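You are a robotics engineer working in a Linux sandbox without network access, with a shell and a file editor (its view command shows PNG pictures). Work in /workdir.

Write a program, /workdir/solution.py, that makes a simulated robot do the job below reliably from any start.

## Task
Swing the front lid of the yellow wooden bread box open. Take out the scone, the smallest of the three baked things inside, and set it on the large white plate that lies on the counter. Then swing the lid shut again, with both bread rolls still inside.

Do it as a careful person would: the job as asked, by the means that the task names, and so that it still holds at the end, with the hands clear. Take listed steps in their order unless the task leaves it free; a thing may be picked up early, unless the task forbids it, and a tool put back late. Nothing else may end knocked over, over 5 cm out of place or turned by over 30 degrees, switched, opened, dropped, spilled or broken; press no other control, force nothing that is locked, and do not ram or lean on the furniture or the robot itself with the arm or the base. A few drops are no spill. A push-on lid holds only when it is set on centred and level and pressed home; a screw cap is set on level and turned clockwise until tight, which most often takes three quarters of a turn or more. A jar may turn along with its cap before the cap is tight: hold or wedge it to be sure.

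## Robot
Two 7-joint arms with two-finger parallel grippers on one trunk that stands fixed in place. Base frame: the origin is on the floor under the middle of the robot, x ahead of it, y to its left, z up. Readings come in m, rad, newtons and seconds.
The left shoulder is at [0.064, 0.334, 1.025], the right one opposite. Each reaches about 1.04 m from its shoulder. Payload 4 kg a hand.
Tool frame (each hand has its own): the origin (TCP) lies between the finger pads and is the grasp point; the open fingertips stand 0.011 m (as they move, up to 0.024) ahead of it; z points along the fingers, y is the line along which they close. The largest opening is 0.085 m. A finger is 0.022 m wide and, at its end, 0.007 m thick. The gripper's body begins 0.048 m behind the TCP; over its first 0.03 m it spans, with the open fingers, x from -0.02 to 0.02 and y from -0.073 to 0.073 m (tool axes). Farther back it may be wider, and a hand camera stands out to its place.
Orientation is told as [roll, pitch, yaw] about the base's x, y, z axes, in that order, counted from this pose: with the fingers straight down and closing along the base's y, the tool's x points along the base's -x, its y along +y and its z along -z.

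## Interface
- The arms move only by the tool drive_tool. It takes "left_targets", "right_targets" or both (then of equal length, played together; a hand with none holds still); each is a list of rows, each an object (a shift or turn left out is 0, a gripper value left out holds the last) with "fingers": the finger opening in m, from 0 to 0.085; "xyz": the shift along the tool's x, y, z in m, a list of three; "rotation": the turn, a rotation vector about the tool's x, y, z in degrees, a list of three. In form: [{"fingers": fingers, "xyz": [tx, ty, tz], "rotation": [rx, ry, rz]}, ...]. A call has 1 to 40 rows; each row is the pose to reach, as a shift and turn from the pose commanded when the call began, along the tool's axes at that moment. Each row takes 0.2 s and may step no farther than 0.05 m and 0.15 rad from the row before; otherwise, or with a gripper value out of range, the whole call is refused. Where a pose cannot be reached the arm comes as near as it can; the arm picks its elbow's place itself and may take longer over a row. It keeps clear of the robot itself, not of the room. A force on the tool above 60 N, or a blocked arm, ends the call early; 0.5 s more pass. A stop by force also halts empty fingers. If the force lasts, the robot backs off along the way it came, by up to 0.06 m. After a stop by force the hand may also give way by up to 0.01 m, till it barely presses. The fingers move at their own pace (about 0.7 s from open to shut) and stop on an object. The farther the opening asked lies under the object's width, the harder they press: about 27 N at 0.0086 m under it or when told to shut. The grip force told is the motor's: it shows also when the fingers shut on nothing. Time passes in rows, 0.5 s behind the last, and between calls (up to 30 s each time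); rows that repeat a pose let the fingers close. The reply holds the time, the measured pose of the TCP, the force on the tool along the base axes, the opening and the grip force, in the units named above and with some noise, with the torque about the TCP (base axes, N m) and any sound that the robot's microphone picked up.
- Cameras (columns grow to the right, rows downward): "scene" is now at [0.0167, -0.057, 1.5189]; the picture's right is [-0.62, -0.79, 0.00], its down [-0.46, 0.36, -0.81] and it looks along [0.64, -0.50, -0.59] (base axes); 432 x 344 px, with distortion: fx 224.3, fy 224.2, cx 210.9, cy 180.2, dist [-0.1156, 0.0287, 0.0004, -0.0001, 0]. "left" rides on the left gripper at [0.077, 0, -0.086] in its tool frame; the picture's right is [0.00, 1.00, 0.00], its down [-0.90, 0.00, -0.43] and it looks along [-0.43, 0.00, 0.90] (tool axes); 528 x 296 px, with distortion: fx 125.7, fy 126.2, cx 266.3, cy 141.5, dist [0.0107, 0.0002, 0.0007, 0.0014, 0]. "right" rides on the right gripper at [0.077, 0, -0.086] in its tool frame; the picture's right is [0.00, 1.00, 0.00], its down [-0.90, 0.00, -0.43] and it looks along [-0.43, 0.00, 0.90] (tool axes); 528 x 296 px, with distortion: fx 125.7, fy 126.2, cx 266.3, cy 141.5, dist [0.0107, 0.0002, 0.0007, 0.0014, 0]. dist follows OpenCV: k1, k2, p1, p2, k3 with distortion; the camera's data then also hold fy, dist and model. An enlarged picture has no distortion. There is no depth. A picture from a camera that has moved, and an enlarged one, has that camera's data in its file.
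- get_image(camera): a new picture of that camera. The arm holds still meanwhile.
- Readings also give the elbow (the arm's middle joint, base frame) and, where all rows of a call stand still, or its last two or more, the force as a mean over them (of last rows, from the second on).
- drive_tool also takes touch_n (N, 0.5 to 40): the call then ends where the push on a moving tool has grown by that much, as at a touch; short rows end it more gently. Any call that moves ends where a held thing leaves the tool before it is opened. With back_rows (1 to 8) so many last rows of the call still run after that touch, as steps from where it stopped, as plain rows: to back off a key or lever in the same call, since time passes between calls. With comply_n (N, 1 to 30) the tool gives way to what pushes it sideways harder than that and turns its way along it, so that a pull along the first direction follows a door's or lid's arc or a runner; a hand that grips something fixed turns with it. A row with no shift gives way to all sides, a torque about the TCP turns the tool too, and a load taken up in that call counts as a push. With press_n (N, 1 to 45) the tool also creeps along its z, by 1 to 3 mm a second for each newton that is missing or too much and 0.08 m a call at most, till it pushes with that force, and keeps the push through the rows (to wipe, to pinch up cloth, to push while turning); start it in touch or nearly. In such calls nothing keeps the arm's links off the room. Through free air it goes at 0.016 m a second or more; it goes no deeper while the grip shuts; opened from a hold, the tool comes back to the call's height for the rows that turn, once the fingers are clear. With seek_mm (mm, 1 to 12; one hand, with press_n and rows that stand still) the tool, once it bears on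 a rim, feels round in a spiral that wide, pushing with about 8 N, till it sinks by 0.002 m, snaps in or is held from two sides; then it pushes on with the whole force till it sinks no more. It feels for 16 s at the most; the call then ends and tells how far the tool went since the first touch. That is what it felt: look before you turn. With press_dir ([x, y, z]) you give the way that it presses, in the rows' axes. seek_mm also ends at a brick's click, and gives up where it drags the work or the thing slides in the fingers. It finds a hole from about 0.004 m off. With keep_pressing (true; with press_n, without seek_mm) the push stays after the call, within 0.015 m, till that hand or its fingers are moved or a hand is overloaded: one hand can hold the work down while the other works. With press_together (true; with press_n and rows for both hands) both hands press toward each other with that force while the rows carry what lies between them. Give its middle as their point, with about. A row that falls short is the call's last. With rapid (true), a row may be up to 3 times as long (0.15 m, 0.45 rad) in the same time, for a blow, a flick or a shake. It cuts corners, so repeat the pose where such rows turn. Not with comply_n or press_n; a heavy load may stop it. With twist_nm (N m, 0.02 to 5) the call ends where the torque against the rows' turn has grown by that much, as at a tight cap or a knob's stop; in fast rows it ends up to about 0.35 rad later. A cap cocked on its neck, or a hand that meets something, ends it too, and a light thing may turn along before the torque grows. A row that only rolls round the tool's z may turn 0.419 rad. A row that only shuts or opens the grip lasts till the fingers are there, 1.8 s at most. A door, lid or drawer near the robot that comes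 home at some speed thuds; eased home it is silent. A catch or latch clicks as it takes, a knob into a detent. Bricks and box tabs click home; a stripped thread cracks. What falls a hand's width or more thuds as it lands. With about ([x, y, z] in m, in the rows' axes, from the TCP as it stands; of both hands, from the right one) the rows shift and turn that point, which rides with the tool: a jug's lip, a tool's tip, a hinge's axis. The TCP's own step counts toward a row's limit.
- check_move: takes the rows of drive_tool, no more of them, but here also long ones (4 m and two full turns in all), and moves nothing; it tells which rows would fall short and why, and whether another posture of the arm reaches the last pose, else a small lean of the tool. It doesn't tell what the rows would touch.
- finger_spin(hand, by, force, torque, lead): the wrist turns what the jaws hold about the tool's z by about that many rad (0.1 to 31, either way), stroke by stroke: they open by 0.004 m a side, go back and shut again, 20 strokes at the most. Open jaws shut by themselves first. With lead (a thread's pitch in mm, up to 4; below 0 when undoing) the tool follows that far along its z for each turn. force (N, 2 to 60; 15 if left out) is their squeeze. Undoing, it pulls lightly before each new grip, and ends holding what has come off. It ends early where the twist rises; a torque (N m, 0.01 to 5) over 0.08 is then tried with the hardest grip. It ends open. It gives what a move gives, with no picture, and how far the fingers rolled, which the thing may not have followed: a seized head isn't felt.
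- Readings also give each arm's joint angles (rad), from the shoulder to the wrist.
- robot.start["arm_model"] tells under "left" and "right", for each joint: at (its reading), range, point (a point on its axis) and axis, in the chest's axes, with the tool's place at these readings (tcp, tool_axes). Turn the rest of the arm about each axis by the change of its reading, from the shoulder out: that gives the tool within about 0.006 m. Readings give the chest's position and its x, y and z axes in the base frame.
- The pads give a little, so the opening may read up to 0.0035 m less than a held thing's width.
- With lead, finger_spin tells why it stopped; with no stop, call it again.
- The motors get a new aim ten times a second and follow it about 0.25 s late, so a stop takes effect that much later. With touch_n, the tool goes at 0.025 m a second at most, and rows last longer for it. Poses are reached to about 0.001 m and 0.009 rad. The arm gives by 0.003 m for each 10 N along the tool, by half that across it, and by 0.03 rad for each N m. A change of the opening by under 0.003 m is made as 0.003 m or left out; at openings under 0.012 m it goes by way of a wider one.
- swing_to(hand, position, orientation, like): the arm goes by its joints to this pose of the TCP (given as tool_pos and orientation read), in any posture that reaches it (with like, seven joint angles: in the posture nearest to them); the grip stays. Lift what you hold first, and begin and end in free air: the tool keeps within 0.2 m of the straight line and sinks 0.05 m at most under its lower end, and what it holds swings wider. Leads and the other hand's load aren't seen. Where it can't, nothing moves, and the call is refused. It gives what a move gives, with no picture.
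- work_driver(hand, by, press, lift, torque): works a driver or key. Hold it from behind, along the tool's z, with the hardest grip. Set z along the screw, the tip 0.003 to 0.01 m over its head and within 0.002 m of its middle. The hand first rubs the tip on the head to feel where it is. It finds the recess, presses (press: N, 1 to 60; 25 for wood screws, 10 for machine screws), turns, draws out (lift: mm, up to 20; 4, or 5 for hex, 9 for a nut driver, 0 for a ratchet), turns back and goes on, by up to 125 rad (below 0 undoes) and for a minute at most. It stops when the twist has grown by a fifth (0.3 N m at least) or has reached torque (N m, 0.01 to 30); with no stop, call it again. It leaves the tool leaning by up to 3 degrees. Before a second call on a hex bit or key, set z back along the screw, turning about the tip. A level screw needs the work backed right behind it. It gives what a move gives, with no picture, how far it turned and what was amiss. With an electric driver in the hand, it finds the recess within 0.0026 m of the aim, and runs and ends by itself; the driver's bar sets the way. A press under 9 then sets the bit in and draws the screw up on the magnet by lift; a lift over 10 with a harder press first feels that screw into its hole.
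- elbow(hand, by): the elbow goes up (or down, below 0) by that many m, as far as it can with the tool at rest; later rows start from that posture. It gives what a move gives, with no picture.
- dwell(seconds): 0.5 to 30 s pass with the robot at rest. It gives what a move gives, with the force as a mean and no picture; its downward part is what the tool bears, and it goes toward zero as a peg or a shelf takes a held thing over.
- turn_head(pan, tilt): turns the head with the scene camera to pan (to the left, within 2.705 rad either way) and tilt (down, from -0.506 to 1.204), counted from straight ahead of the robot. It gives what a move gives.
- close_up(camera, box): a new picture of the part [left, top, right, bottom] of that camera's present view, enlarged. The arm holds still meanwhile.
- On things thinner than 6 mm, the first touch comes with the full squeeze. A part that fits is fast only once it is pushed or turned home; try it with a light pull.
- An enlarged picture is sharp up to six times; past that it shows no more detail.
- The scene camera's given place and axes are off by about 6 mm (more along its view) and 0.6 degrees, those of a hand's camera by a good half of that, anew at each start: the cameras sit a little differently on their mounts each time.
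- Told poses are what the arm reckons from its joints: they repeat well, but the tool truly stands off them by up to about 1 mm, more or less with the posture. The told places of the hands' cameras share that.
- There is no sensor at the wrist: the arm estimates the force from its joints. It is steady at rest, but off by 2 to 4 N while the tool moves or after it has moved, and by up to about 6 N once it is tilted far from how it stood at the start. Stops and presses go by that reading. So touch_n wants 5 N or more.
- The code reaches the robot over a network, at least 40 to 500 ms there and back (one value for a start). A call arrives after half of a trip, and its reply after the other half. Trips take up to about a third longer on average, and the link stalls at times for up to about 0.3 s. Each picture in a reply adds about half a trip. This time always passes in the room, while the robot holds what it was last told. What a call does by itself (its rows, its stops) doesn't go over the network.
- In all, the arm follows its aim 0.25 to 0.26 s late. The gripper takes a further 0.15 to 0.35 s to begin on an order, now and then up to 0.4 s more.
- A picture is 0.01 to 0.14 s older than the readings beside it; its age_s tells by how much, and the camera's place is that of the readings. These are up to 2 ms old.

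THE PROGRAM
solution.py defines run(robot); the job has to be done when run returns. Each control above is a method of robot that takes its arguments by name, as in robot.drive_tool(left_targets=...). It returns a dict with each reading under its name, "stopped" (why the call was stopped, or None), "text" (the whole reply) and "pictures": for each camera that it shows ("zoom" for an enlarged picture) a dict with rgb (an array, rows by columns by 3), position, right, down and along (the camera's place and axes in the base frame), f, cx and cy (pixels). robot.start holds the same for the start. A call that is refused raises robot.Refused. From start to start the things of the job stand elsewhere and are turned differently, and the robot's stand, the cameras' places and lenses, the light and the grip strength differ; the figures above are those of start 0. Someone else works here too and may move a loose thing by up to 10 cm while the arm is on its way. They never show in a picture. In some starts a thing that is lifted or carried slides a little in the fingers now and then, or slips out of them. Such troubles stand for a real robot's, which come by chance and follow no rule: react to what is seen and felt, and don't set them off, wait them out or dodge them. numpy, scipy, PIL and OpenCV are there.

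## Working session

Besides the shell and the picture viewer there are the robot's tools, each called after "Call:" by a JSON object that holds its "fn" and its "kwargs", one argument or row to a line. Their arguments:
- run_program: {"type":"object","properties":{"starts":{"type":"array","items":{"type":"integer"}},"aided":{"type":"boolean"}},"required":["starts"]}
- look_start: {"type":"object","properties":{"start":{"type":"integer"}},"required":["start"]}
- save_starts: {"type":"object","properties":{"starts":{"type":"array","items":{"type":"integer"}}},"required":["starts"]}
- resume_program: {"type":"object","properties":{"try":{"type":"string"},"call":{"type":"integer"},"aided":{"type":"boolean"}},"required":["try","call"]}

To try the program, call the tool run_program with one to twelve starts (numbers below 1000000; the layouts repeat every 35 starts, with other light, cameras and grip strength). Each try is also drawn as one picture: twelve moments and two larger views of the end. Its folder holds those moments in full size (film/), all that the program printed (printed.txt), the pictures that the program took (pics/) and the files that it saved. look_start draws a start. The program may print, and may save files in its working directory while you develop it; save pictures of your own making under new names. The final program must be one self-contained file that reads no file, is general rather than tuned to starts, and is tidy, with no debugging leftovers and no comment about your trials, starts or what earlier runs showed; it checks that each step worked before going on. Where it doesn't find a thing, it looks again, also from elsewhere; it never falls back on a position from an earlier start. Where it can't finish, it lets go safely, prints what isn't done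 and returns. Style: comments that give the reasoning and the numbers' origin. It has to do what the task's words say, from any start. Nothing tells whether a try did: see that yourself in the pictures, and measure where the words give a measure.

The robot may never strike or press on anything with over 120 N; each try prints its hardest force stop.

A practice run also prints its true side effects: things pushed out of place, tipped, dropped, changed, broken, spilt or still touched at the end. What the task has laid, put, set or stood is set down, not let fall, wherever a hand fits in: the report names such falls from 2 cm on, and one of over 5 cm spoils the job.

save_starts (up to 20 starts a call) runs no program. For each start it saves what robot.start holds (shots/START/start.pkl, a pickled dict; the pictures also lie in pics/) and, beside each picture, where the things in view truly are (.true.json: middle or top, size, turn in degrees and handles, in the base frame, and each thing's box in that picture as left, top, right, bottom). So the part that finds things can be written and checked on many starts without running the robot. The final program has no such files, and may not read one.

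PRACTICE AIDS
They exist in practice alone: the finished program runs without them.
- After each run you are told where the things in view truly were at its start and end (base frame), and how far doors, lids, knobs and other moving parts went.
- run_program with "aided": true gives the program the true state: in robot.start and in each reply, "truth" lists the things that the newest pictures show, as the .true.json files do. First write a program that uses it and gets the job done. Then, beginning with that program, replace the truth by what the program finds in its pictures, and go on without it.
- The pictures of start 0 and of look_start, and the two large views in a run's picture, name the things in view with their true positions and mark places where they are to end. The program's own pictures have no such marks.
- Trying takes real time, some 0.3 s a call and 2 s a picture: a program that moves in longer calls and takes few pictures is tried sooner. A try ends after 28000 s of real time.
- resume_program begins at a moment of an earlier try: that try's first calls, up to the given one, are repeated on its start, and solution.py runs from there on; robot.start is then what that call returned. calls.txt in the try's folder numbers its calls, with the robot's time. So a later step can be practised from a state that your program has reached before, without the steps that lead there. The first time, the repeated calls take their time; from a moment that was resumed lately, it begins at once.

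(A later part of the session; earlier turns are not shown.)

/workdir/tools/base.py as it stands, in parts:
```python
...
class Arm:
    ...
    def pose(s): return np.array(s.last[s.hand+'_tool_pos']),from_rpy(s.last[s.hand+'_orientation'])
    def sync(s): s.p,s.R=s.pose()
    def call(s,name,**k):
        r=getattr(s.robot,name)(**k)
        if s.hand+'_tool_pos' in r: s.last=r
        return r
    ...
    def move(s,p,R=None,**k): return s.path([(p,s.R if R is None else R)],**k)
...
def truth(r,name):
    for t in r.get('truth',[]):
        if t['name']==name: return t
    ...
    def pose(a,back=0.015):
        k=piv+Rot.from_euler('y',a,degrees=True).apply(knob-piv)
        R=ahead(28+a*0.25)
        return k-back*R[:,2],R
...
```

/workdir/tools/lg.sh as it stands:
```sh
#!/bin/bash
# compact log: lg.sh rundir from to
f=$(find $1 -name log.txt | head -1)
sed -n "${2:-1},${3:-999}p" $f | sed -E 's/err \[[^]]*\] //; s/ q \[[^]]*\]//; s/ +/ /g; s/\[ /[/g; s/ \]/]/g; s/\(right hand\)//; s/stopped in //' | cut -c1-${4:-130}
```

```bash
cd /workdir && tools/lg.sh runs/027_start7 26 54 170; cat runs/027_start7/printed.txt; cat runs/027_start7/calls.txt | sed -n 44,80p | cut -c1-150
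```

```text
t 47.8 [0.9639 -0.1401 0.9666] F [-2.1, -1.0, -0.6] w 0.0685 0.1 
t 49.6 [0.9638 -0.1401 0.9671] F [-1.8, -1.2, 1.0] w 0.0587 3.2 
 grip 0.0587 [3.3, 3.6, 3.0]
TRUTH squeezed [0.972, -0.139, 0.954] rel [8.4 0.9 -12.9] yaw -89.0 tilt 0 
t 55.2 [0.8915 -0.1517 0.9666] F [3.3, -2.1, 0.2] w 0.0585 2.3 row 7 : the held thing left the tool 
TRUTH carry [0.903, -0.15, 0.954] rel [11.5 1.7 -12.6] yaw -80.0 tilt 0 
TRUTH let go [0.903, -0.15, 0.954] rel [11.5 1.7 -12.6] yaw -80.0 tilt 1 
t 57.2 [0.8919 -0.1516 0.9666] F [1.9, -2.1, 0.3] w 0.0853 0.1 
t 58.5 [0.8054 -0.1651 0.9903] F [0.9, -1.3, -0.3] w 0.0853 0.1 
 scone 0.04 [0.8995 -0.1497 0.9293] 0.73
TRUTH see [0.904, -0.15, 0.954] rel [98.6 15.1 -36.3] yaw -80.0 tilt 0 [-4.5 0.3]
t 60.5 [0.8236 -0.1492 0.9998] F [-0.9, -2.3, -0.8] w 0.0853 0.0 
 scone 0.04 [0.9015 -0.1507 0.9293] 0.77
TRUTH see [0.904, -0.15, 0.954] rel [80.4 -0.8 -45.8] yaw -80.0 tilt 0 [-2.5 -0.7]
t 65.2 [0.9066 -0.1505 0.9596] F [-0.5, -2.3, 0.8] w 0.0853 0.1 
t 66.9 [0.9066 -0.1507 0.9597] F [-1.4, -2.6, 0.0] w 0.0685 0.1 
t 68.5 [0.9064 -0.1506 0.96] F [-1.8, -2.7, 1.1] w 0.0607 1.1 
 grip 0.0607 [1.6, 1.7, 1.1]
TRUTH squeezed [0.905, -0.15, 0.954] rel [-1.4 0.6 -5.9] yaw -80.0 tilt 1 
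t 73.1 [0.9062 -0.151 0.9769] F [-1.9, -1.4, -2.2] w 0.0607 1.9 
TRUTH carry [0.902, -0.15, 0.964] rel [-4.2 1. -12.9] yaw -80.0 tilt 29 
t 74.0 [0.8975 -0.1508 0.9769] F [1.4, -2.9, -0.4] w 0.0607 1.4 row 1 : the held thing left the tool 
TRUTH carry [0.893, -0.151, 0.963] rel [-4.5 -0.2 -13.9] yaw -80.0 tilt 30 
t 77.2 [0.7688 -0.1513 0.977] F [0.0, -1.1, -0.1] w 0.0605 0.1 
TRUTH carry [0.775, -0.149, 0.942] rel [6.2 2.3 -35.] yaw -85.0 tilt 80 
 grip 0.0605 [0.5, 0.3, 0.6]
t 85.1 [0.6056 -0.2876 0.977] F [0.9, -2.4, -0.4] w 0.0605 0.0 
TRUTH carry [0.767, -0.167, 0.941] rel [161.4 120.6 -36.] yaw -41.0 tilt 77 
 grip 0.0605 [0.1, 0.1, 0.0]
Not done: set the scone on the plate, shut the lid, check the plate (the scone keeps slipping).
44 70.8 s dwell
45 71.9 s dwell
46 72.0 s get_image
47 73.1 s drive_tool
48 73.3 s get_image
49 74.0 s drive_tool
50 74.2 s get_image
51 77.2 s drive_tool
52 77.3 s get_image
53 78.5 s dwell
54 79.7 s dwell
55 80.8 s dwell
56 85.1 s drive_tool
57 85.2 s get_image
58 86.4 s dwell
59 87.5 s dwell
60 88.7 s dwell
61 88.8 s get_image
62 90.5 s drive_tool
63 91.9 s drive_tool
64 92.1 s get_image
65 92.3 s close_up
66 92.5 s close_up
67 93.0 s close_up
68 93.2 s get_image
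69 95.7 s drive_tool
70 95.8 s close_up
71 96.0 s get_image
72 100.5 s drive_tool
73 102.3 s drive_tool
74 103.9 s drive_tool
75 105.1 s dwell
76 106.2 s dwell
77 107.3 s dwell
78 109.0 s drive_tool
79 110.1 s dwell
80 111.3 s dwell
```

```bash
cd /workdir && cat tools/base.py; ls tools; ls runs; for r in 018_start5 020_start5 022_start5 023_start5; do echo == $r; cat runs/$r/printed.txt | head -30 | cut -c1-160; done
```

```text
import numpy as np, cv2
from scipy.spatial.transform import Rotation as Rot
np.set_printoptions(precision=4,suppress=True,linewidth=160)
DOWN=np.diag([-1.,1.,-1.])
def ahead(pitch,yaw=0,roll=0):
    a=np.radians(pitch)
    z=np.array([np.cos(a),0,-np.sin(a)]); x=np.array([np.sin(a),0,np.cos(a)])
    return Rot.from_euler('z',yaw,degrees=True).as_matrix()@np.c_[x,np.cross(z,x),z]@Rot.from_euler('z',roll,degrees=True).as_matrix()
def to_rpy(R): return Rot.from_matrix(R@DOWN.T).as_euler('xyz').tolist()
def from_rpy(o): return Rot.from_euler('xyz',o).as_matrix()@DOWN
class Arm:
    def __init__(s,robot,hand='right'):
        s.robot=robot; s.hand=hand; s.last=robot.start; s.sync()
    def pose(s): return np.array(s.last[s.hand+'_tool_pos']),from_rpy(s.last[s.hand+'_orientation'])
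    def sync(s): s.p,s.R=s.pose()
    def call(s,name,**k):
        r=getattr(s.robot,name)(**k)
        if s.hand+'_tool_pos' in r: s.last=r
        return r
    def show(s,tag=''):
        r=s.last;h=s.hand
        p,R=s.pose()
        lid=[t['now'] for t in r.get('truth',[]) if t['name']=='bread box lid']
        print(tag,'t',r['time_s'],p,'err',(p-s.p)*1000,Rot.from_matrix(R@s.R.T).as_rotvec(degrees=True).round(1),'F',r[h+'_force'],'M',r[h+'_moment'],'w',r[h+'_grip_width'],r[h+'_gripper_force'],'q',r[h+'_joint angles'],r['stopped'],lid,[l for l in r['text'].split('\n') if not l.startswith(('left_','right_','right joints','left joints','stopped','chest','head','time_s'))])
    def path(s,poses,fingers=None,step=0.03,turn=0.12,hold=0,**k):
        pts=[]; p0,R0=s.p,s.R
        for p,R in poses:
            p=np.array(p,float); rv=Rot.from_matrix(R0.T@R).as_rotvec()
            n=max(1,int(np.ceil(max(np.linalg.norm(p-p0)/step,np.linalg.norm(rv)/turn)-1e-6)))
            pts+=[(p0+(p-p0)*i/n,R0@Rot.from_rotvec(rv*i/n).as_matrix()) for i in range(1,n+1)]
            p0,R0=p,R
        pts+=[pts[-1]]*hold
        for i in range(0,len(pts),40):
            rows=[]
            for p,R in pts[i:i+40]:
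                row={'xyz':(s.R.T@(p-s.p)).tolist(),'rotation':Rot.from_matrix(s.R.T@R).as_rotvec(degrees=True).tolist()}
                if fingers is not None: row['fingers']=float(fingers)
                rows.append(row)
            r=s.call('drive_tool',**{s.hand+'_targets':rows},**k)
            if r['stopped']: s.sync(); return r
            s.p,s.R=p,R
        return r
    def move(s,p,R=None,**k): return s.path([(p,s.R if R is None else R)],**k)
    def swing(s,p,R,like=None):
        k={} if like is None else {'like':list(like)}
        r=s.call('swing_to',hand=s.hand,position=list(map(float,p)),orientation=to_rpy(R),**k)
        s.p,s.R=np.array(p,float),R
        return r
def truth(r,name):
    for t in r.get('truth',[]):
        if t['name']==name: return t
def proj(p,P):
    d=np.array(P)-p['position']
    x,y=d@p['right']/(d@p['along']),d@p['down']/(d@p['along'])
    if 'dist' in p:
        r2=x*x+y*y; k=1+p['dist'][0]*r2+p['dist'][1]*r2*r2; x,y=x*k,y*k
    return p['cx']+p['f']*x,p['cy']+p['f']*y
def zoom_at(robot,cam,pic,P,hw):
    u,v=proj(pic,P); H,W=pic['rgb'].shape[:2]; hh=hw*H/W
    u=np.clip(u,hw,W-hw); v=np.clip(v,hh,H-hh)
    return robot.close_up(camera=cam,box=[int(u-hw),int(v-hh),int(u+hw),int(v+hh)])
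def open_aided(robot,A):
    knob=np.array(truth(robot.start,'bread box lid')['handles'][0]); piv=np.array(truth(robot.start,'bread box lid')['pivot'])
    def pose(a,back=0.015):
        k=piv+Rot.from_euler('y',a,degrees=True).apply(knob-piv)
        R=ahead(28+a*0.25)
        return k-back*R[:,2],R
    A.path([pose(0,0.04),pose(0)],fingers=0.04,step=0.02)
    A.move(*pose(0),fingers=0.01,hold=3); A.show('grip')
    A.path([pose(a) for a in np.arange(2.5,50.1,2.5)]); A.show('opened')
    A.move(A.p,fingers=0.04,hold=2)
    A.move(*pose(50,0.07))
    return knob
C.pkl
ba.py
base.py
cal.py
data.py
e1.py
e2.py
e20.py
e21.py
e22.py
e23.py
e3.py
e4.py
e5.py
e6.py
grid.py
kin.py
lg.sh
mont.py
sm.sh
summ.py
t1.py
t10.py
t2.py
t3.py
t4.py
tile.py
002_start1
004_start6
005_start6
006_start6
007_start6
008_start6
009_start0
009_start1
009_start12
009_start22
009_start24
009_start5
009_start8
009_start9
010_start6
011_start6
012_start6
013_start0
013_start1
013_start5
014_start5
015_start5
016_start0
017_start0
018_start5
019_start5
020_start5
021_start0
022_start5
023_start5
024_start0
025_start0
025_start31
025_start5
025_start6
026_start6
027_start10
027_start11
027_start13
027_start14
027_start2
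027_start3
027_start4
027_start7
== 018_start5
0.066 [(49.0, 0.0668, 0.1), (50.2, 0.0668, 0.7), (51.4, 0.0668, 0.6), (52.6, 0.0668, 0.3)] [0.972, -0.141, 0.954]
0.0629 [(54.6, 0.0616, 2.0), (55.8, 0.062, 1.8), (57.0, 0.062, 1.3), (58.2, 0.062, 2.0)] [0.973, -0.141, 0.954]
0.0598 [(60.2, 0.0601, 2.4), (61.4, 0.0601, 2.6), (62.6, 0.0601, 3.4), (63.8, 0.0601, 3.3)] [0.973, -0.141, 0.954]
0.0567 [(66.3, 0.0605, 0.0), (67.5, 0.0568, 12.4), (68.7, 0.0576, 8.6), (69.9, 0.0572, 3.6)] [0.977, -0.141, 0.955]
0.0536 [(72.4, 0.0543, 6.6), (73.5, 0.054, 4.8), (74.8, 0.054, 8.8), (75.9, 0.054, 8.7)] [0.984, -0.141, 0.954]
== 020_start5
 0.0]
left_force: [0.7, 1.1, -1.5]
left_mean force: [0.68, 1.05, -1.46]
left_moment: [-0.07, 0.21, -0.09]
left_grip_width: 0.0852
left_gripper_force: 0.1
left_joint angles: [-1.082, 0.408, -1.817, 1.159, 0.447, 2.044, 2.601]
left_elbow: [0.1239, 0.4791, 1.414]
right_tool_pos: [0.9163, -0.1537, 0.9539]
right_orientation: [0.012, 1.115, -3.136]
right_force: [2.3, -2.2, 0.0]
right_mean force: [1.38, -2.9, 0.14]
right_moment: [0.1, 0.05, 0.32]
right_grip_width: 0.0668
right_gripper_force: 0.0
right_joint angles: [0.49, 0.981, 0.4, 1.216, -0.869, -0.108, 0.459]
right_elbow: [0.372, -0.17, 1.257]
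right joints allow a turn about the tool's z of: [5.76, -6.283]
chest position: [-0.0001, -0.0, 1.0247]
chest axes: [[1.0, 0.0, 0.0], [0.0, 1.0, 0.0], [0.0, 0.0, 1.0]]
head pan, tilt: [-0.48, 0.614]
stopped in row 1 (right hand): the held thing left the tool; the commanded pose is now the measured one 154.8 0.0668 0.0 stopped in row 1 (right hand): the held
[(156.0, 57.2, 2.4), (157.2, 57.6, 1.8), (158.4, 57.6, 1.2), (159.6, 57.6, 1.8), (160.8, 57.2, 1.8), (162.0, 57.2, 1.8), (163.2, 57.2, 1.8), (164.4, 57.2, 1.9),
 168.8 0.0553 5.0 stopped in row 1 (right hand): the held thing left the tool; the commanded pose is now the measured one
[(170.0, 54.0, 2.2), (171.2, 54.3, 2.3), (172.4, 54.3, 2.7), (173.6, 54.3, 2.9), (174.8, 54.3, 2.7), (176.0, 54.3, 3.0), (177.2, 54.0, 2.3), (178.4, 54.0, 2.5),
== 022_start5
62: dt1.3 62.4/0.1 62.4/0.2
58: dt2.3 58.0/0.7 58.4/0.9 LEFT
66: dt1.3 66.0/0.0 66.0/0.1 | 62: dt1.4 62.0/0.8 62.0/0.2 | 58: dt1.5 68.0/0.0 61.2/0.1 LEFT | 54: dt1.7 55.3/6.1 56.4/4.4 LEFT
66: dt1.5 66.4/0.2 66.4/0.1 | 61: dt1.3 61.2/0.0 61.2/0.4 | 56: dt2.0 58.8/6.1 56.8/0.6 LEFT
66: dt1.3 66.0/0.1 66.0/0.0 | 62.9: dt1.4 62.8/0.1 62.8/0.1 | 59.8: dt1.4 60.5/1.0 60.5/0.7 | 56.7: dt1.6 62.8/2.7 57.2/1.3 LEFT
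61: dt1.3 60.8/0.1 60.8/0.0
57: dt1.5 57.6/1.4 57.6/1.5
65: dt1.3 65.3/0.1 65.3/0.1 | 61: dt1.3 61.2/0.4 61.2/0.1 | 57: dt1.5 56.0/2.3 56.0/1.6
63: dt1.3 63.2/0.0 63.2/0.0 | 58.5: dt1.3 58.8/1.1 58.8/0.9
66: dt1.3 66.4/0.1 66.4/0.1 | 62.9: dt1.4 63.2/0.0 63.2/0.1 | 59.8: dt1.4 60.8/0.9 60.8/0.1 | 56.7: dt1.8 57.6/3.2 57.2/1.0 LEFT
60: dt1.5 60.5/1.4 60.5/1.0
{'name': 'scone', 'centre': [0.921, -0.153, 0.954], 'size': [0.069, 0.068, 0.048], 'yaw': -80.0, 'tilt': 0, 'foot_top_z': [0.93, 0.978]}
== 023_start5
0 4 63: dt1.3 63.2/0.1 63.2/0.1 | 59.5: dt1.4 58.8/1.0 58.8/0.9 | 56: dt1.1 56.0/2.7 56.0/2.5
0 8 63: dt1.5 63.2/0.1 63.2/0.0 | 59.5: dt1.4 59.5/0.4 59.5/0.4 | 56: dt1.1 55.3/3.8 55.3/2.4
0 0 63: dt1.3 63.2/0.0 63.2/0.0 | 59.5: dt1.4 59.5/0.8 59.5/0.8 | 56: dt2.2 56.8/1.3 56.8/1.0 LEFT
6 4 63: dt1.3 63.2/0.2 63.2/0.1 | 59.5: dt1.4 59.5/0.6 59.5/0.7 | 56: dt1.1 52.8/14.8 56.8/1.0
-6 4 63: dt1.3 63.2/0.0 63.2/0.2 | 59.5: dt1.4 59.5/0.9 59.5/0.9 | 56: dt2.0 56.8/1.2 56.8/1.5 LEFT
0 -3 63: dt1.3 63.2/0.1 63.2/0.0 | 59.5: dt1.5 60.1/1.0 59.5/0.3 | 56: dt1.3 54.9/3.0 54.9/2.8
0 12 63: dt1.5 63.2/0.1 63.2/0.0 | 59.5: dt1.5 59.5/1.0 59.5/0.9 | 56: dt1.3 54.9/3.3 54.9/2.6
```

```bash
cd /workdir && for r in 016_start0 017_start0 019_start5 021_start0 024_start0 026_start6; do echo == $r; cat runs/$r/printed.txt | head -24 | cut -c1-200; done; cat tools/e23.py
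```

```text
== 016_start0
0.0664 0.0662 [0.5, 0.5, 0.2, 0.6, 0.4, 0.2] 0.4 None
0.0633 0.0637 [1.0, 0.9, 0.8, 0.6, 1.0, 1.1] 0.9 None
0.0602 0.0608 [1.8, 1.4, 0.9, 1.3, 1.6, 1.5] 1.42 None
0.0571 0.0587 [2.5, 2.7, 2.5, 2.7, 2.5, 3.0] 2.65 None
0.054 0.0554 [4.8, 4.6, 4.4, 4.9, 4.2, 4.4] 4.55 None
== 017_start0
0.0665 0.0662 [0.5, 0.5, 0.2, 0.6, 0.4, 0.2] 0.4 None
0.0634 0.0637 [1.0, 0.9, 0.8, 0.6, 1.0, 1.1] 0.9 None
0.0603 0.0612 [1.6, 1.5, 2.0, 1.0, 1.4, 1.3] 1.47 None
0.0572 0.0583 [3.1, 2.7, 2.5, 2.7, 2.7, 2.9] 2.77 None
0.0541 0.0562 [4.7, 4.4, 4.0, 4.8, 4.4, 4.5] 4.47 None
0.051 0.0533 [6.0, 5.8, 6.0, 5.6, 5.7, 5.4] 5.75 None
== 019_start5
66.0 dt 1.3 [(66.0, 0.0), (66.0, 0.0), (66.0, 0.0)] None [0.914, -0.15, 0.954]
62.9 dt 1.4 [(63.2, 0.1), (63.2, 0.0), (63.2, 0.1)] None [0.914, -0.15, 0.954]
59.8 dt 1.4 [(60.1, 0.1), (60.1, 0.1), (60.1, 0.1)] None [0.914, -0.15, 0.954]
56.7 dt 1.4 [(57.2, 0.1), (57.2, 0.1), (57.2, 0.2)] None [0.914, -0.15, 0.954]
53.6 dt 1.5 [(54.0, 0.1), (54.0, 0.1), (54.0, 0.0)] None [0.914, -0.15, 0.954]
66.0 dt 1.3 [(66.0, 0.0), (66.0, 0.1), (66.0, 0.3), (66.0, 0.1), (66.0, 0.4), (66.0, 0.2), (66.0, 0.1), (66.0, 0.4)] None [0.914, -0.151, 0.954]
62.9 dt 1.4 [(63.2, 0.4), (63.2, 0.1), (63.2, 0.2), (63.2, 0.2), (63.2, 0.3), (63.2, 0.2), (63.2, 0.0), (63.2, 0.5)] None [0.914, -0.152, 0.954]
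59.8 dt 1.4 [(59.2, 1.3), (59.2, 1.1), (59.2, 1.2), (59.2, 1.2), (59.2, 1.2), (59.2, 0.3), (59.2, 0.6), (59.2, 0.7)] None [0.914, -0.153, 0.954]
56.7 dt 1.9 [(66.8, 0.0), (57.2, 1.9), (57.6, 1.8), (57.6, 1.8), (57.6, 1.7), (57.2, 1.3), (57.2, 2.1), (57.2, 1.1)] stopped in row 1 (right hand): the held thing left the tool; the commanded pose is 
53.6 dt 2.0 [(55.3, 7.0), (55.3, 8.6), (55.3, 6.7), (54.9, 1.3), (54.9, 1.6), (54.9, 2.0), (54.9, 2.1), (54.9, 1.5)] stopped in row 1 (right hand): the held thing left the tool; the commanded pose is 
== 021_start0
0.066 0.0662 0.7 None {'name': 'scone', 'centre': [0.903, -0.2, 0.954], 'size': [0.069, 0.068, 0.048], 'yaw': -87.0, 'tilt': 1, 'foot_top_z': [0.929, 0.979]}
0.0629 0.0634 1.3 None {'name': 'scone', 'centre': [0.903, -0.2, 0.954], 'size': [0.069, 0.068, 0.048], 'yaw': -87.0, 'tilt': 1, 'foot_top_z': [0.93, 0.978]}
0.0598 0.0608 1.2 None {'name': 'scone', 'centre': [0.903, -0.2, 0.954], 'size': [0.069, 0.068, 0.048], 'yaw': -86.0, 'tilt': 1, 'foot_top_z': [0.93, 0.978]}
0.0567 0.058 3.1 None {'name': 'scone', 'centre': [0.904, -0.2, 0.954], 'size': [0.069, 0.068, 0.048], 'yaw': -86.0, 'tilt': 1, 'foot_top_z': [0.93, 0.978]}
0.0536 0.0554 4.0 None {'name': 'scone', 'centre': [0.904, -0.2, 0.954], 'size': [0.069, 0.068, 0.048], 'yaw': -86.0, 'tilt': 1, 'foot_top_z': [0.93, 0.978]}
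0.0505 0.0533 5.6 None {'name': 'scone', 'centre': [0.904, -0.2, 0.954], 'size': [0.069, 0.068, 0.048], 'yaw': -85.0, 'tilt': 1, 'foot_top_z': [0.93, 0.979]}
0.047 0.0497 6.0 None {'name': 'scone', 'centre': [0.905, -0.2, 0.955], 'size': [0.069, 0.068, 0.048], 'yaw': -83.0, 'tilt': 3, 'foot_top_z': [0.929, 0.981]}
0.043 0.0464 7.1 None {'name': 'scone', 'centre': [0.905, -0.2, 0.955], 'size': [0.069, 0.068, 0.048], 'yaw': -83.0, 'tilt': 3, 'foot_top_z': [0.929, 0.981]}
== 024_start0
0 4 63: dt1.4 64.1/1.3 63.7/1.0 | 59.5: dt1.4 60.5/1.8 60.5/1.4 | 56: dt1.3 57.2/3.5 57.2/3.8
0 8 63: dt1.2 63.7/0.4 63.7/0.8 | 59.5: dt1.0 60.5/2.2 60.5/1.9 | 56: dt1.2 57.6/2.2 57.6/3.1
0 0 63: dt1.2 63.7/0.9 63.7/1.1 | 59.5: dt1.3 60.5/2.3 60.5/1.6 | 56: dt1.3 57.6/2.7 57.6/2.4
6 4 63: dt1.3 63.7/1.0 63.7/0.5 | 59.5: dt2.2 60.1/2.4 60.5/1.9 | 56: dt1.1 57.6/2.6 57.6/2.5
-6 4 63: dt1.3 63.7/1.4 63.7/0.2 | 59.5: dt1.1 60.5/2.2 60.5/2.0 | 56: dt1.2 57.6/3.2 57.6/2.5
0 -3 63: dt1.2 63.7/1.1 63.7/0.3 | 59.5: dt1.1 60.5/3.2 60.5/2.0 | 56: dt1.1 57.6/2.8 57.6/3.1
0 12 63: dt1.3 63.7/1.1 63.7/0.3 | 59.5: dt1.2 60.1/1.9 60.1/2.0 | 56: dt1.2 57.2/3.0 57.2/3.1
== 026_start6
0 8 yaw -84.0 [ 1. -8.] t1 F1.4 | [ 1. -9.] t2 F1.5 | [ 2. -8.] t1 F2.0
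0 8 yaw -82.0 [ 1. -8.] t1 F0.9 | [ 1. -8.] t2 F1.1 | [ 2. -8.] t1 F1.2
0 12 yaw -81.0 [ -0. -12.] t0 F1.0 | [  0. -12.] t1 F1.1 | [ -0. -12.] t1 F1.2
0 4 yaw -80.0 [ 1. -4.] t1 F0.8 | [ 0. -4.] t1 F1.2 | [ 0. -4.] t1 F1.4
5 8 yaw -78.0 [-4. -7.] t1 F1.2 | L | [-4. -7.] t1 F1.0 | [-4. -6.] t1 F0.9
-5 8 yaw -79.0 [ 5. -9.] t1 F1.2 | [ 6. -9.] t1 F0.7 | [ 5. -9.] t1 F1.1
5 12 yaw -79.0 [ -4. -12.] t0 F1.1 | [ -5. -16.] t1 F1.2 | [ -5. -14.] t1 F1.3
-5 12 yaw -79.0 [  6. -12.] t1 F0.9 | [  6. -12.] t1 F0.9 | [  6. -12.] t1 F1.3
0 0 yaw -79.0 [0. 0.] t1 F1.9 | [0. 0.] t1 F0.8 | [1. 0.] t1 F1.1
0 0 yaw -78.0 [ 1. -1.] t1 F1.6 | L | [-4. -9.] t25 F0.7 | [-4. -5.] t1 F2.8
0 -2 yaw -78.0 [1. 2.] t1 F1.6 | [0. 1.] t1 F1.4 | [-0.  2.] t1 F1.4
CASES=[(0,8),(0,8),(0,12),(0,4),(5,8),(-5,8),(5,12),(-5,12),(0,0),(0,0),(0,-2)]
def run(robot):
    A=Arm(robot); R=A.R.copy()
    def T():
        t=truth(robot.get_image(camera='right'),'scone'); return np.array(t['centre']),t['tilt'],t['yaw']
    def rel():
        c,t,y=T(); return f"{((c-A.pose()[0])*1000).round(0)[[0,2]]} t{t} F{A.last['right_gripper_force']}"
    for dx,dz in CASES:
        c,t,y=T()
        if t>20: break
        p=c+np.array([dx,0,dz])/1000
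        A.move(p,R,step=0.005)
        for w in [68,60.5]: A.call('drive_tool',right_targets=[{'fingers':w/1000}]*3)
        A.call('dwell',seconds=1); A.sync()
        out=[rel()]
        for d in ([0,0,0.017],[-0.04,0,0.017],[0,0,0.017],[0,0,0]):
            r=A.move(p+d,R,step=0.012)
            if r['stopped']: out.append('L'); A.move(p+d,R,step=0.012)
            if d[0] or d[2]==0: out.append(rel())
        A.call('drive_tool',right_targets=[{'fingers':0.085}]*3); A.sync()
        print(dx,dz,'yaw',y,' | '.join(out))
```

```bash
cd /workdir && python tools/tile.py /tmp/t.png 4 0.7 runs/027_start7/pics/{045_zoom,048_zoom,058_right,060_right,062_right,065_right,082_zoom,086_zoom,109_zoom,113_zoom}.png runs/027_start7/pics/1[2-9]*_zoom.png 2>&1 | tail -2; python -c "
from PIL import Image; print(Image.open('/tmp/t.png').size)"; cat tools/tile.py
```

```text
(1480, 2070)
import sys,cv2,numpy as np,glob
out=sys.argv[1]; cols=int(sys.argv[2]); sc=float(sys.argv[3]); fs=sys.argv[4:]
ims=[cv2.resize(cv2.imread(f),None,fx=sc,fy=sc,interpolation=cv2.INTER_CUBIC if sc>1 else cv2.INTER_AREA) for f in fs]
H=max(i.shape[0] for i in ims); W=max(i.shape[1] for i in ims)
rows=(len(ims)+cols-1)//cols
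M=np.zeros((rows*H,cols*W,3),np.uint8)
for k,(im,f) in enumerate(zip(ims,fs)):
    y,x=k//cols*H,k%cols*W
    M[y:y+im.shape[0],x:x+im.shape[1]]=im
    p=f.split('/'); cv2.putText(M,(p[1] if len(p)>2 else '')+' '+p[-1][:-4],(x+3,y+14),0,0.45,(0,255,0),1)
cv2.imwrite(out,M)
```

View /tmp/t.png

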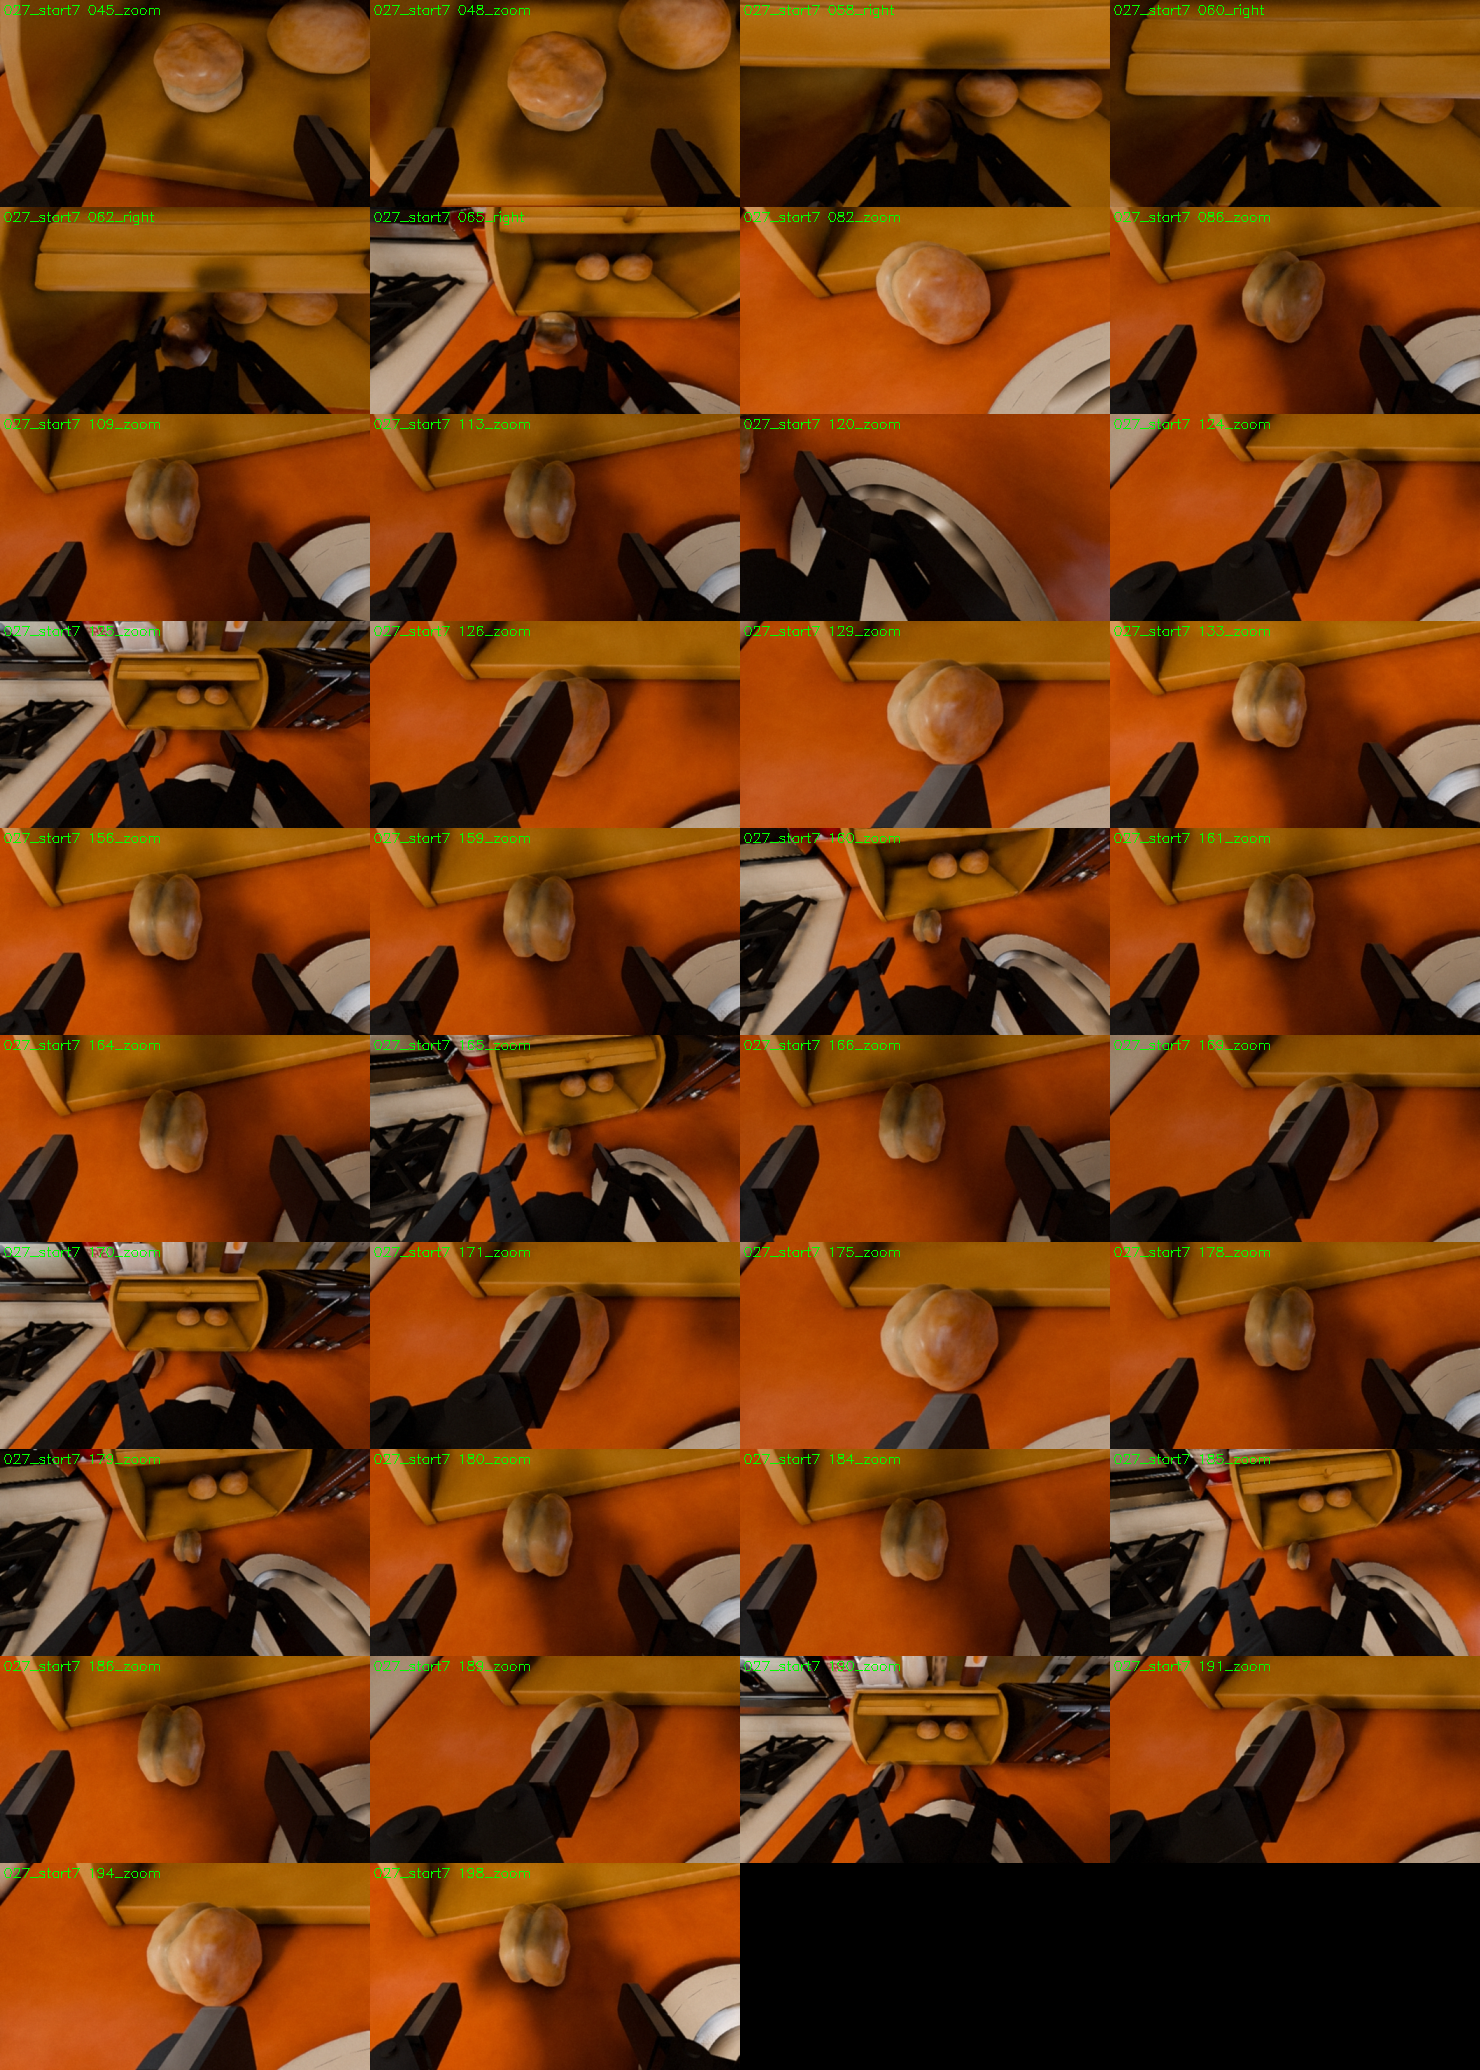

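```bash
cd /workdir && cat > tools/e24.py <<'EOF'
CASES=[(0,6,60.5),(0,6,57),(0,6,60.5),(0,6,57),(0,6,54),(0,6,57),(0,6,54),(0,6,60.5),(0,2,57),(0,2,54),(0,6,60.5)]
def run(robot):
    A=Arm(robot); R=A.R.copy()
    A.call('drive_tool',right_targets=[{'fingers':0.085}]*3); A.sync()
    def T():
        t=truth(robot.get_image(camera='right'),'scone'); return np.array(t['centre']),t['tilt'],t['yaw']
    def rel():
        c,t,y=T(); return f"{((c-A.pose()[0])*1000).round(0)[[0,2]]} t{t} w{A.last['right_grip_width']*1000:.1f} F{A.last['right_gripper_force']}"
    for dx,dz,ww in CASES:
        c,t,y=T()
        if t>20: break
        p=c+np.array([dx,0,dz])/1000
        A.move(p,R,step=0.005)
        for w in [68,ww]: A.call('drive_tool',right_targets=[{'fingers':w/1000}]*3)
        A.call('dwell',seconds=1); A.sync()
        out=[rel()]
        for d in ([0,0,0.017],[-0.04,0,0.017],[0,0,0.017],[0,0,0]):
            r=A.move(p+d,R,step=0.012)
            if r['stopped']: out.append('L'); A.move(p+d,R,step=0.012)
            if d[2]: out.append(rel())
        A.call('drive_tool',right_targets=[{'fingers':0.085}]*3); A.sync()
        print(dx,dz,ww,'yaw',y,' | '.join(out))
EOF
cat tools/base.py tools/e24.py > solution.py; sed -n 36,46p runs/027_start7/calls.txt
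```

```text
36 58.8 s get_image
37 60.5 s drive_tool
38 60.7 s close_up
39 60.9 s get_image
40 65.2 s drive_tool
41 66.9 s drive_tool
42 68.5 s drive_tool
43 69.6 s dwell
44 70.8 s dwell
45 71.9 s dwell
46 72.0 s get_image
```

Call:
{"fn": "resume_program", "kwargs": {
  "try": "027_start7",
  "call": 41,
  "aided": true
}}

```text
start 7: the program ran to its end; ended at 224 s after 157 calls; force stops 0; side effects: none; picture: runs/028_start7/film.png
truly, at the start (base frame, m): bread box lid middle [0.878, -0.25, 1.016], turned to -0.0 degrees (shut 0.0, open 50.0); supper plate middle [0.607, -0.296, 0.921], turned -68.0 degrees; front right burner knob middle [0.442, 0.17, 0.838], turned to 0.0 degrees (shut 0.0, open 200.0); front right burner grate middle [0.61, 0.232, 0.932], turned -90.0 degrees; back right burner knob middle [0.442, 0.248, 0.838], turned to 0.0 degrees (shut 0.0, open 200.0); cabinet light switch middle [0.802, -0.23, 1.313], slid to 0.0 (shut 0.0, open 0.014)
truly, at the end (base frame, m): bread box lid middle [0.98, -0.25, 1.068], turned to 49.9 degrees (shut 0.0, open 50.0); scone middle [0.919, -0.142, 0.954], turned -77.0 degrees; supper plate middle [0.607, -0.296, 0.921], turned -68.0 degrees; bread roll middle [0.97, -0.25, 0.953]; bread box middle [0.95, -0.25, 1.001], turned -90.0 degrees; butter dish middle [0.99, -0.117, 1.095], turned -86.0 degrees; butter dish cover middle [0.99, -0.117, 1.131], turned -86.0 degrees; creamer middle [0.985, -0.215, 1.131], turned -90.0 degrees; bread roll middle [0.97, -0.36, 0.953]; toothpick jar middle [1.0, -0.28, 1.134], turned -90.0 degrees; fire extinguisher middle [1.032, -0.008, 1.148], turned -90.0 degrees; honey bottle middle [0.99, -0.37, 1.163], turned -90.0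 degrees; extinguisher pin middle [1.017, -0.015, 1.269], slid to 0.0 (shut 0.0, open 0.026); extinguisher lever middle [1.032, -0.023, 1.277], turned to -0.0 degrees (shut 0.0, open 14.0); cabinet light switch middle [0.802, -0.23, 1.313], slid to 0.0 (shut 0.0, open 0.014); back right burner grate middle [0.835, 0.232, 0.932], turned -90.0 degrees
truly, parts that move: bread box lid turns from 0 (shut) to 50 (open) degrees: -0 at the start, -0 to 50 on the way, 49.9 at the end; front right burner knob turns from 0 (shut) to 200 (open) degrees: 0 at the start, 0 to 0 on the way, 0 at the end; back right burner knob turns from 0 (shut) to 200 (open) degrees: 0 at the start, 0 to 0 on the way, 0 at the end; cabinet light switch slides from 0 (shut) to 14 (open) mm: 0 at the start, 0 to 0 on the way, 0 at the end; left toaster lever slides from 0 (shut) to 66 (open) mm: -0 at the start, -0 to -0 on the way, -0 at the end; toast shade dial turns from 0 (shut) to 240 (open) degrees: 0 at the start, 0 to 0 on the way, 0 at the end; corner chest top drawer slides from 0 (shut) to 400 (open) mm: 0 at the start, 0 to 0 on the way, 0 at the end; extinguisher pin slides from 0 (shut) to 26 (open) mm: 0 at the start, 0 to 0 on the way, 0 at the end
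0 6 60.5 yaw -80.0 [ 1. -6.] t1 w60.7 F1.1 | [ -2. -15.] t24 w60.7 F0.6 | [ -1. -15.] t24 w60.7 F0.7 | [ -2. -15.] t21 w60.7 F1.6 | L
0 6 57 yaw -77.0 [ 1. -7.] t0 w58.5 F2.5 | [ 1. -7.] t1 w58.0 F1.9 | [ 1. -7.] t1 w58.0 F2.2 | [ 2. -7.] t1 w58.0 F2.1
0 6 60.5 yaw -77.0 [ 2. -7.] t1 w59.2 F1.7 | [ 2. -6.] t1 w59.2 F1.2 | [ 2. -6.] t1 w59.2 F1.7 | [ 3. -6.] t1 w59.2 F1.6
0 6 57 yaw -77.0 [ 2. -6.] t0 w58.0 F2.1 | [ 1. -6.] t1 w58.0 F1.8 | [ 1. -7.] t1 w58.0 F1.4 | [ 2. -6.] t1 w58.0 F2.0
0 6 54 yaw -77.0 [ 2. -7.] t0 w55.5 F4.1 | [ 2. -6.] t0 w55.5 F3.4 | [ 1. -6.] t0 w55.5 F3.2 | [ 2. -7.] t0 w55.5 F2.7
0 6 57 yaw -76.0 [ 2. -6.] t1 w58.0 F2.1 | [ 2. -6.] t1 w58.0 F1.6 | [ 2. -5.] t1 w58.0 F2.2 | [ 2. -5.] t1 w58.0 F2.3
0 6 54 yaw -77.0 [ 2. -6.] t0 w55.5 F3.9 | [ 3. -6.] t1 w55.5 F3.3 | [ 2. -7.] t1 w55.5 F3.1 | [ 2. -7.] t1 w55.5 F3.6
0 6 60.5 yaw -77.0 [ 1. -6.] t1 w60.7 F1.7 | [ 1. -6.] t1 w60.7 F1.2 | [ 1. -6.] t1 w60.7 F1.5 | [ 1. -6.] t1 w60.7 F0.8
0 2 57 yaw -77.0 [ 1. -3.] t1 w58.0 F2.8 | [ 2. -2.] t1 w58.0 F2.0 | [ 1. -3.] t1 w58.0 F1.7 | [ 2. -3.] t1 w58.0 F1.9
0 2 54 yaw -77.0 [ 2. -3.] t0 w55.3 F4.2 | [ 3. -2.] t1 w55.3 F4.1 | [ 2. -4.] t1 w55.3 F3.4 | [ 2. -3.] t1 w55.3 F3.5
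0 6 60.5 yaw -76.0 [ 2. -5.] t0 w61.5 F1.0 | L | [ 3. -6.] t1 w61.5 F1.2 | [  1. -10.] t7 w61.5 F0.5 | [ -1. -17.] t17 w61.5 F1.0
```

```bash
cd /workdir && for s in 5 6; do tools/lg.sh runs/025_start$s 1 999 120 | grep -B4 "TRUTH squeezed" | sed -n 7,11p; grep -n dwell runs/025_start$s/calls.txt | sed -n 1,12p | tr '\n' ' '; echo; done; sed -i 's/^CASES=.*/CASES=[(0,7,57),(0,7,57),(0,7,57),(0,7,57),(0,7,57),(0,7,54),(0,7,54),(0,7,54),(0,7,54)]/' tools/e24.py; cat tools/base.py tools/e24.py > solution.py
```

```text
t 67.5 [0.9166 -0.1466 0.955] F [2.2, -2.6, 1.4] w 0.0848 0.0 
t 69.2 [0.9166 -0.1467 0.9551] F [2.2, -2.6, 1.4] w 0.068 0.0 
t 71.1 [0.9161 -0.1467 0.9557] F [1.6, -2.6, 2.1] w 0.0595 1.5 
 grip 0.0595 [1.8, 2.6, 1.4]
TRUTH squeezed [0.917, -0.147, 0.954] rel [0.8 -0.3 -1.7] yaw -69.0 tilt 0 
26:26 51.6 s dwell 27:27 52.8 s dwell 28:28 54.0 s dwell 43:43 72.2 s dwell 44:44 73.5 s dwell 45:45 74.6 s dwell 
t 71.2 [0.904 -0.1507 0.9547] F [0.7, -0.2, 0.9] w 0.0852 0.1 
t 73.0 [0.9037 -0.1504 0.9542] F [0.4, 0.2, 0.0] w 0.0684 0.0 
t 74.7 [0.9035 -0.1502 0.9546] F [0.0, 0.3, 1.0] w 0.0607 1.6 
 grip 0.0607 [2.1, 1.0, 1.6]
TRUTH squeezed [0.904, -0.15, 0.954] rel [0.4 0.3 -0.3] yaw -82.0 tilt 2 
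26:26 54.1 s dwell 27:27 55.4 s dwell 28:28 56.8 s dwell 43:43 76.0 s dwell 44:44 77.3 s dwell 45:45 78.7 s dwell 51:51 85.4 s dwell 52:52 86.7 s dwell 53:53 87.9 s dwell 70:70 107.2 s dwell 71:71 108.5 s dwell 72:72 109.8 s dwell 
```

Call:
{"fn": "resume_program", "kwargs": {
  "try": "025_start5",
  "call": 41,
  "aided": true
}}

```text
start 5: the program crashed; ended at 157 s after 79 calls; force stops 0; side effects: biscuit broken; biscuit is still touched; picture: runs/029_start5/film.png
truly, at the start (base frame, m): bread box lid middle [0.878, -0.25, 1.016], turned to -0.0 degrees (shut 0.0, open 50.0); supper plate middle [0.626, -0.396, 0.921], turned -158.0 degrees; front right burner knob middle [0.442, 0.17, 0.838], turned to 0.0 degrees (shut 0.0, open 200.0); front right burner grate middle [0.61, 0.232, 0.932], turned -90.0 degrees; back right burner knob middle [0.442, 0.248, 0.838], turned to 0.0 degrees (shut 0.0, open 200.0)
truly, at the end (base frame, m): bread box lid middle [0.979, -0.25, 1.068], turned to 49.6 degrees (shut 0.0, open 50.0); supper plate middle [0.626, -0.396, 0.921], turned -158.0 degrees; bread roll middle [0.97, -0.25, 0.953]; bread box middle [0.95, -0.25, 1.001], turned -90.0 degrees; butter dish middle [0.99, -0.117, 1.095], turned -86.0 degrees; butter dish cover middle [0.99, -0.117, 1.131], turned -86.0 degrees; creamer middle [0.985, -0.215, 1.131], turned -90.0 degrees; bread roll middle [0.97, -0.36, 0.953]; toothpick jar middle [1.0, -0.28, 1.134], turned -90.0 degrees; fire extinguisher middle [1.032, -0.008, 1.148], turned -90.0 degrees; honey bottle middle [0.99, -0.37, 1.163], turned -90.0 degrees; extinguisher lever middle [1.032, -0.023, 1.277], turned to -0.0 degrees (shut 0.0, open 14.0);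 back right burner grate middle [0.835, 0.232, 0.932], turned -90.0 degrees; left toaster lever middle [0.886, -0.546, 1.046], slid to -0.0 (shut 0.0, open 0.066); front right burner grate middle [0.61, 0.232, 0.932], turned -90.0 degrees; corner chest top drawer middle [0.685, -0.399, 0.752], slid to 0.0 (shut 0.0, open 0.4)
truly, parts that move: bread box lid turns from 0 (shut) to 50 (open) degrees: -0 at the start, -0 to 49.7 on the way, 49.6 at the end; front right burner knob turns from 0 (shut) to 200 (open) degrees: 0 at the start, 0 to 0 on the way, 0 at the end; back right burner knob turns from 0 (shut) to 200 (open) degrees: 0 at the start, 0 to 0 on the way, 0 at the end; left toaster lever slides from 0 (shut) to 66 (open) mm: -0 at the start, -0 to -0 on the way, -0 at the end; toast shade dial turns from 0 (shut) to 240 (open) degrees: 0 at the start, 0 to 0 on the way, 0 at the end; corner chest top drawer slides from 0 (shut) to 400 (open) mm: 0 at the start, 0 to 0 on the way, 0 at the end; right cancel key slides from 0 (shut) to 3 (open) mm: -0 at the start, -0 to -0 on the way, -0 at the end; extinguisher lever turns from 0 (shut) to 14 (open) degrees: -0 at the start, -0 to -0 on the way, -0 at the end
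0 7 57 yaw -69.0 [ 1. -8.] t0 w58.4 F2.5 | [ 2. -8.] t0 w58.0 F2.6 | [ 1. -8.] t0 w58.0 F2.4 | [ 1. -8.] t0 w58.0 F2.6
0 7 57 yaw -70.0 [ 1. -8.] t1 w55.6 F4.5 | [ 1. -8.] t1 w55.3 F4.1 | [ 1. -8.] t1 w55.3 F4.5 | [ 1. -7.] t1 w55.3 F3.9
0 7 57 yaw -71.0 [ 2. -7.] t0 w58.4 F2.6 | [ 2. -7.] t0 w58.0 F1.9 | [ 2. -6.] t0 w58.0 F2.6 | [ 2. -7.] t0 w58.0 F2.2
0 7 57 yaw -72.0 [ 1. -7.] t0 w58.0 F2.6 | [ 2. -7.] t0 w58.0 F2.7 | [ 1. -7.] t0 w58.0 F2.4 | [ 2. -8.] t0 w58.0 F2.6
0 7 57 yaw -72.0 [ 4. -6.] t0 w58.0 F2.6 | [ 4. -6.] t0 w58.0 F2.4 | [ 5. -6.] t0 w58.0 F1.9 | [ 4. -6.] t0 w58.0 F2.1
Traceback (most recent call last):
  File "solution.py", line 93, in run
    if d[2]: out.append(rel())
                        ~~~^^
  File "solution.py", line 81, in rel
    c,t,y=T(); return f"{((c-A.pose()[0])*1000).round(0)[[0,2]]} t{t} w{A.last['right_grip_width']*1000:.1f} F{A.last['right_gripper_force']}"
          ~^^
  File "solution.py", line 79, in T
    t=truth(robot.get_image(camera='right'),'scone'); return np.array(t['centre']),t['tilt'],t['yaw']
                                                                      ~^^^^^^^^^^
TypeError: 'NoneType' object is not subscriptable
```

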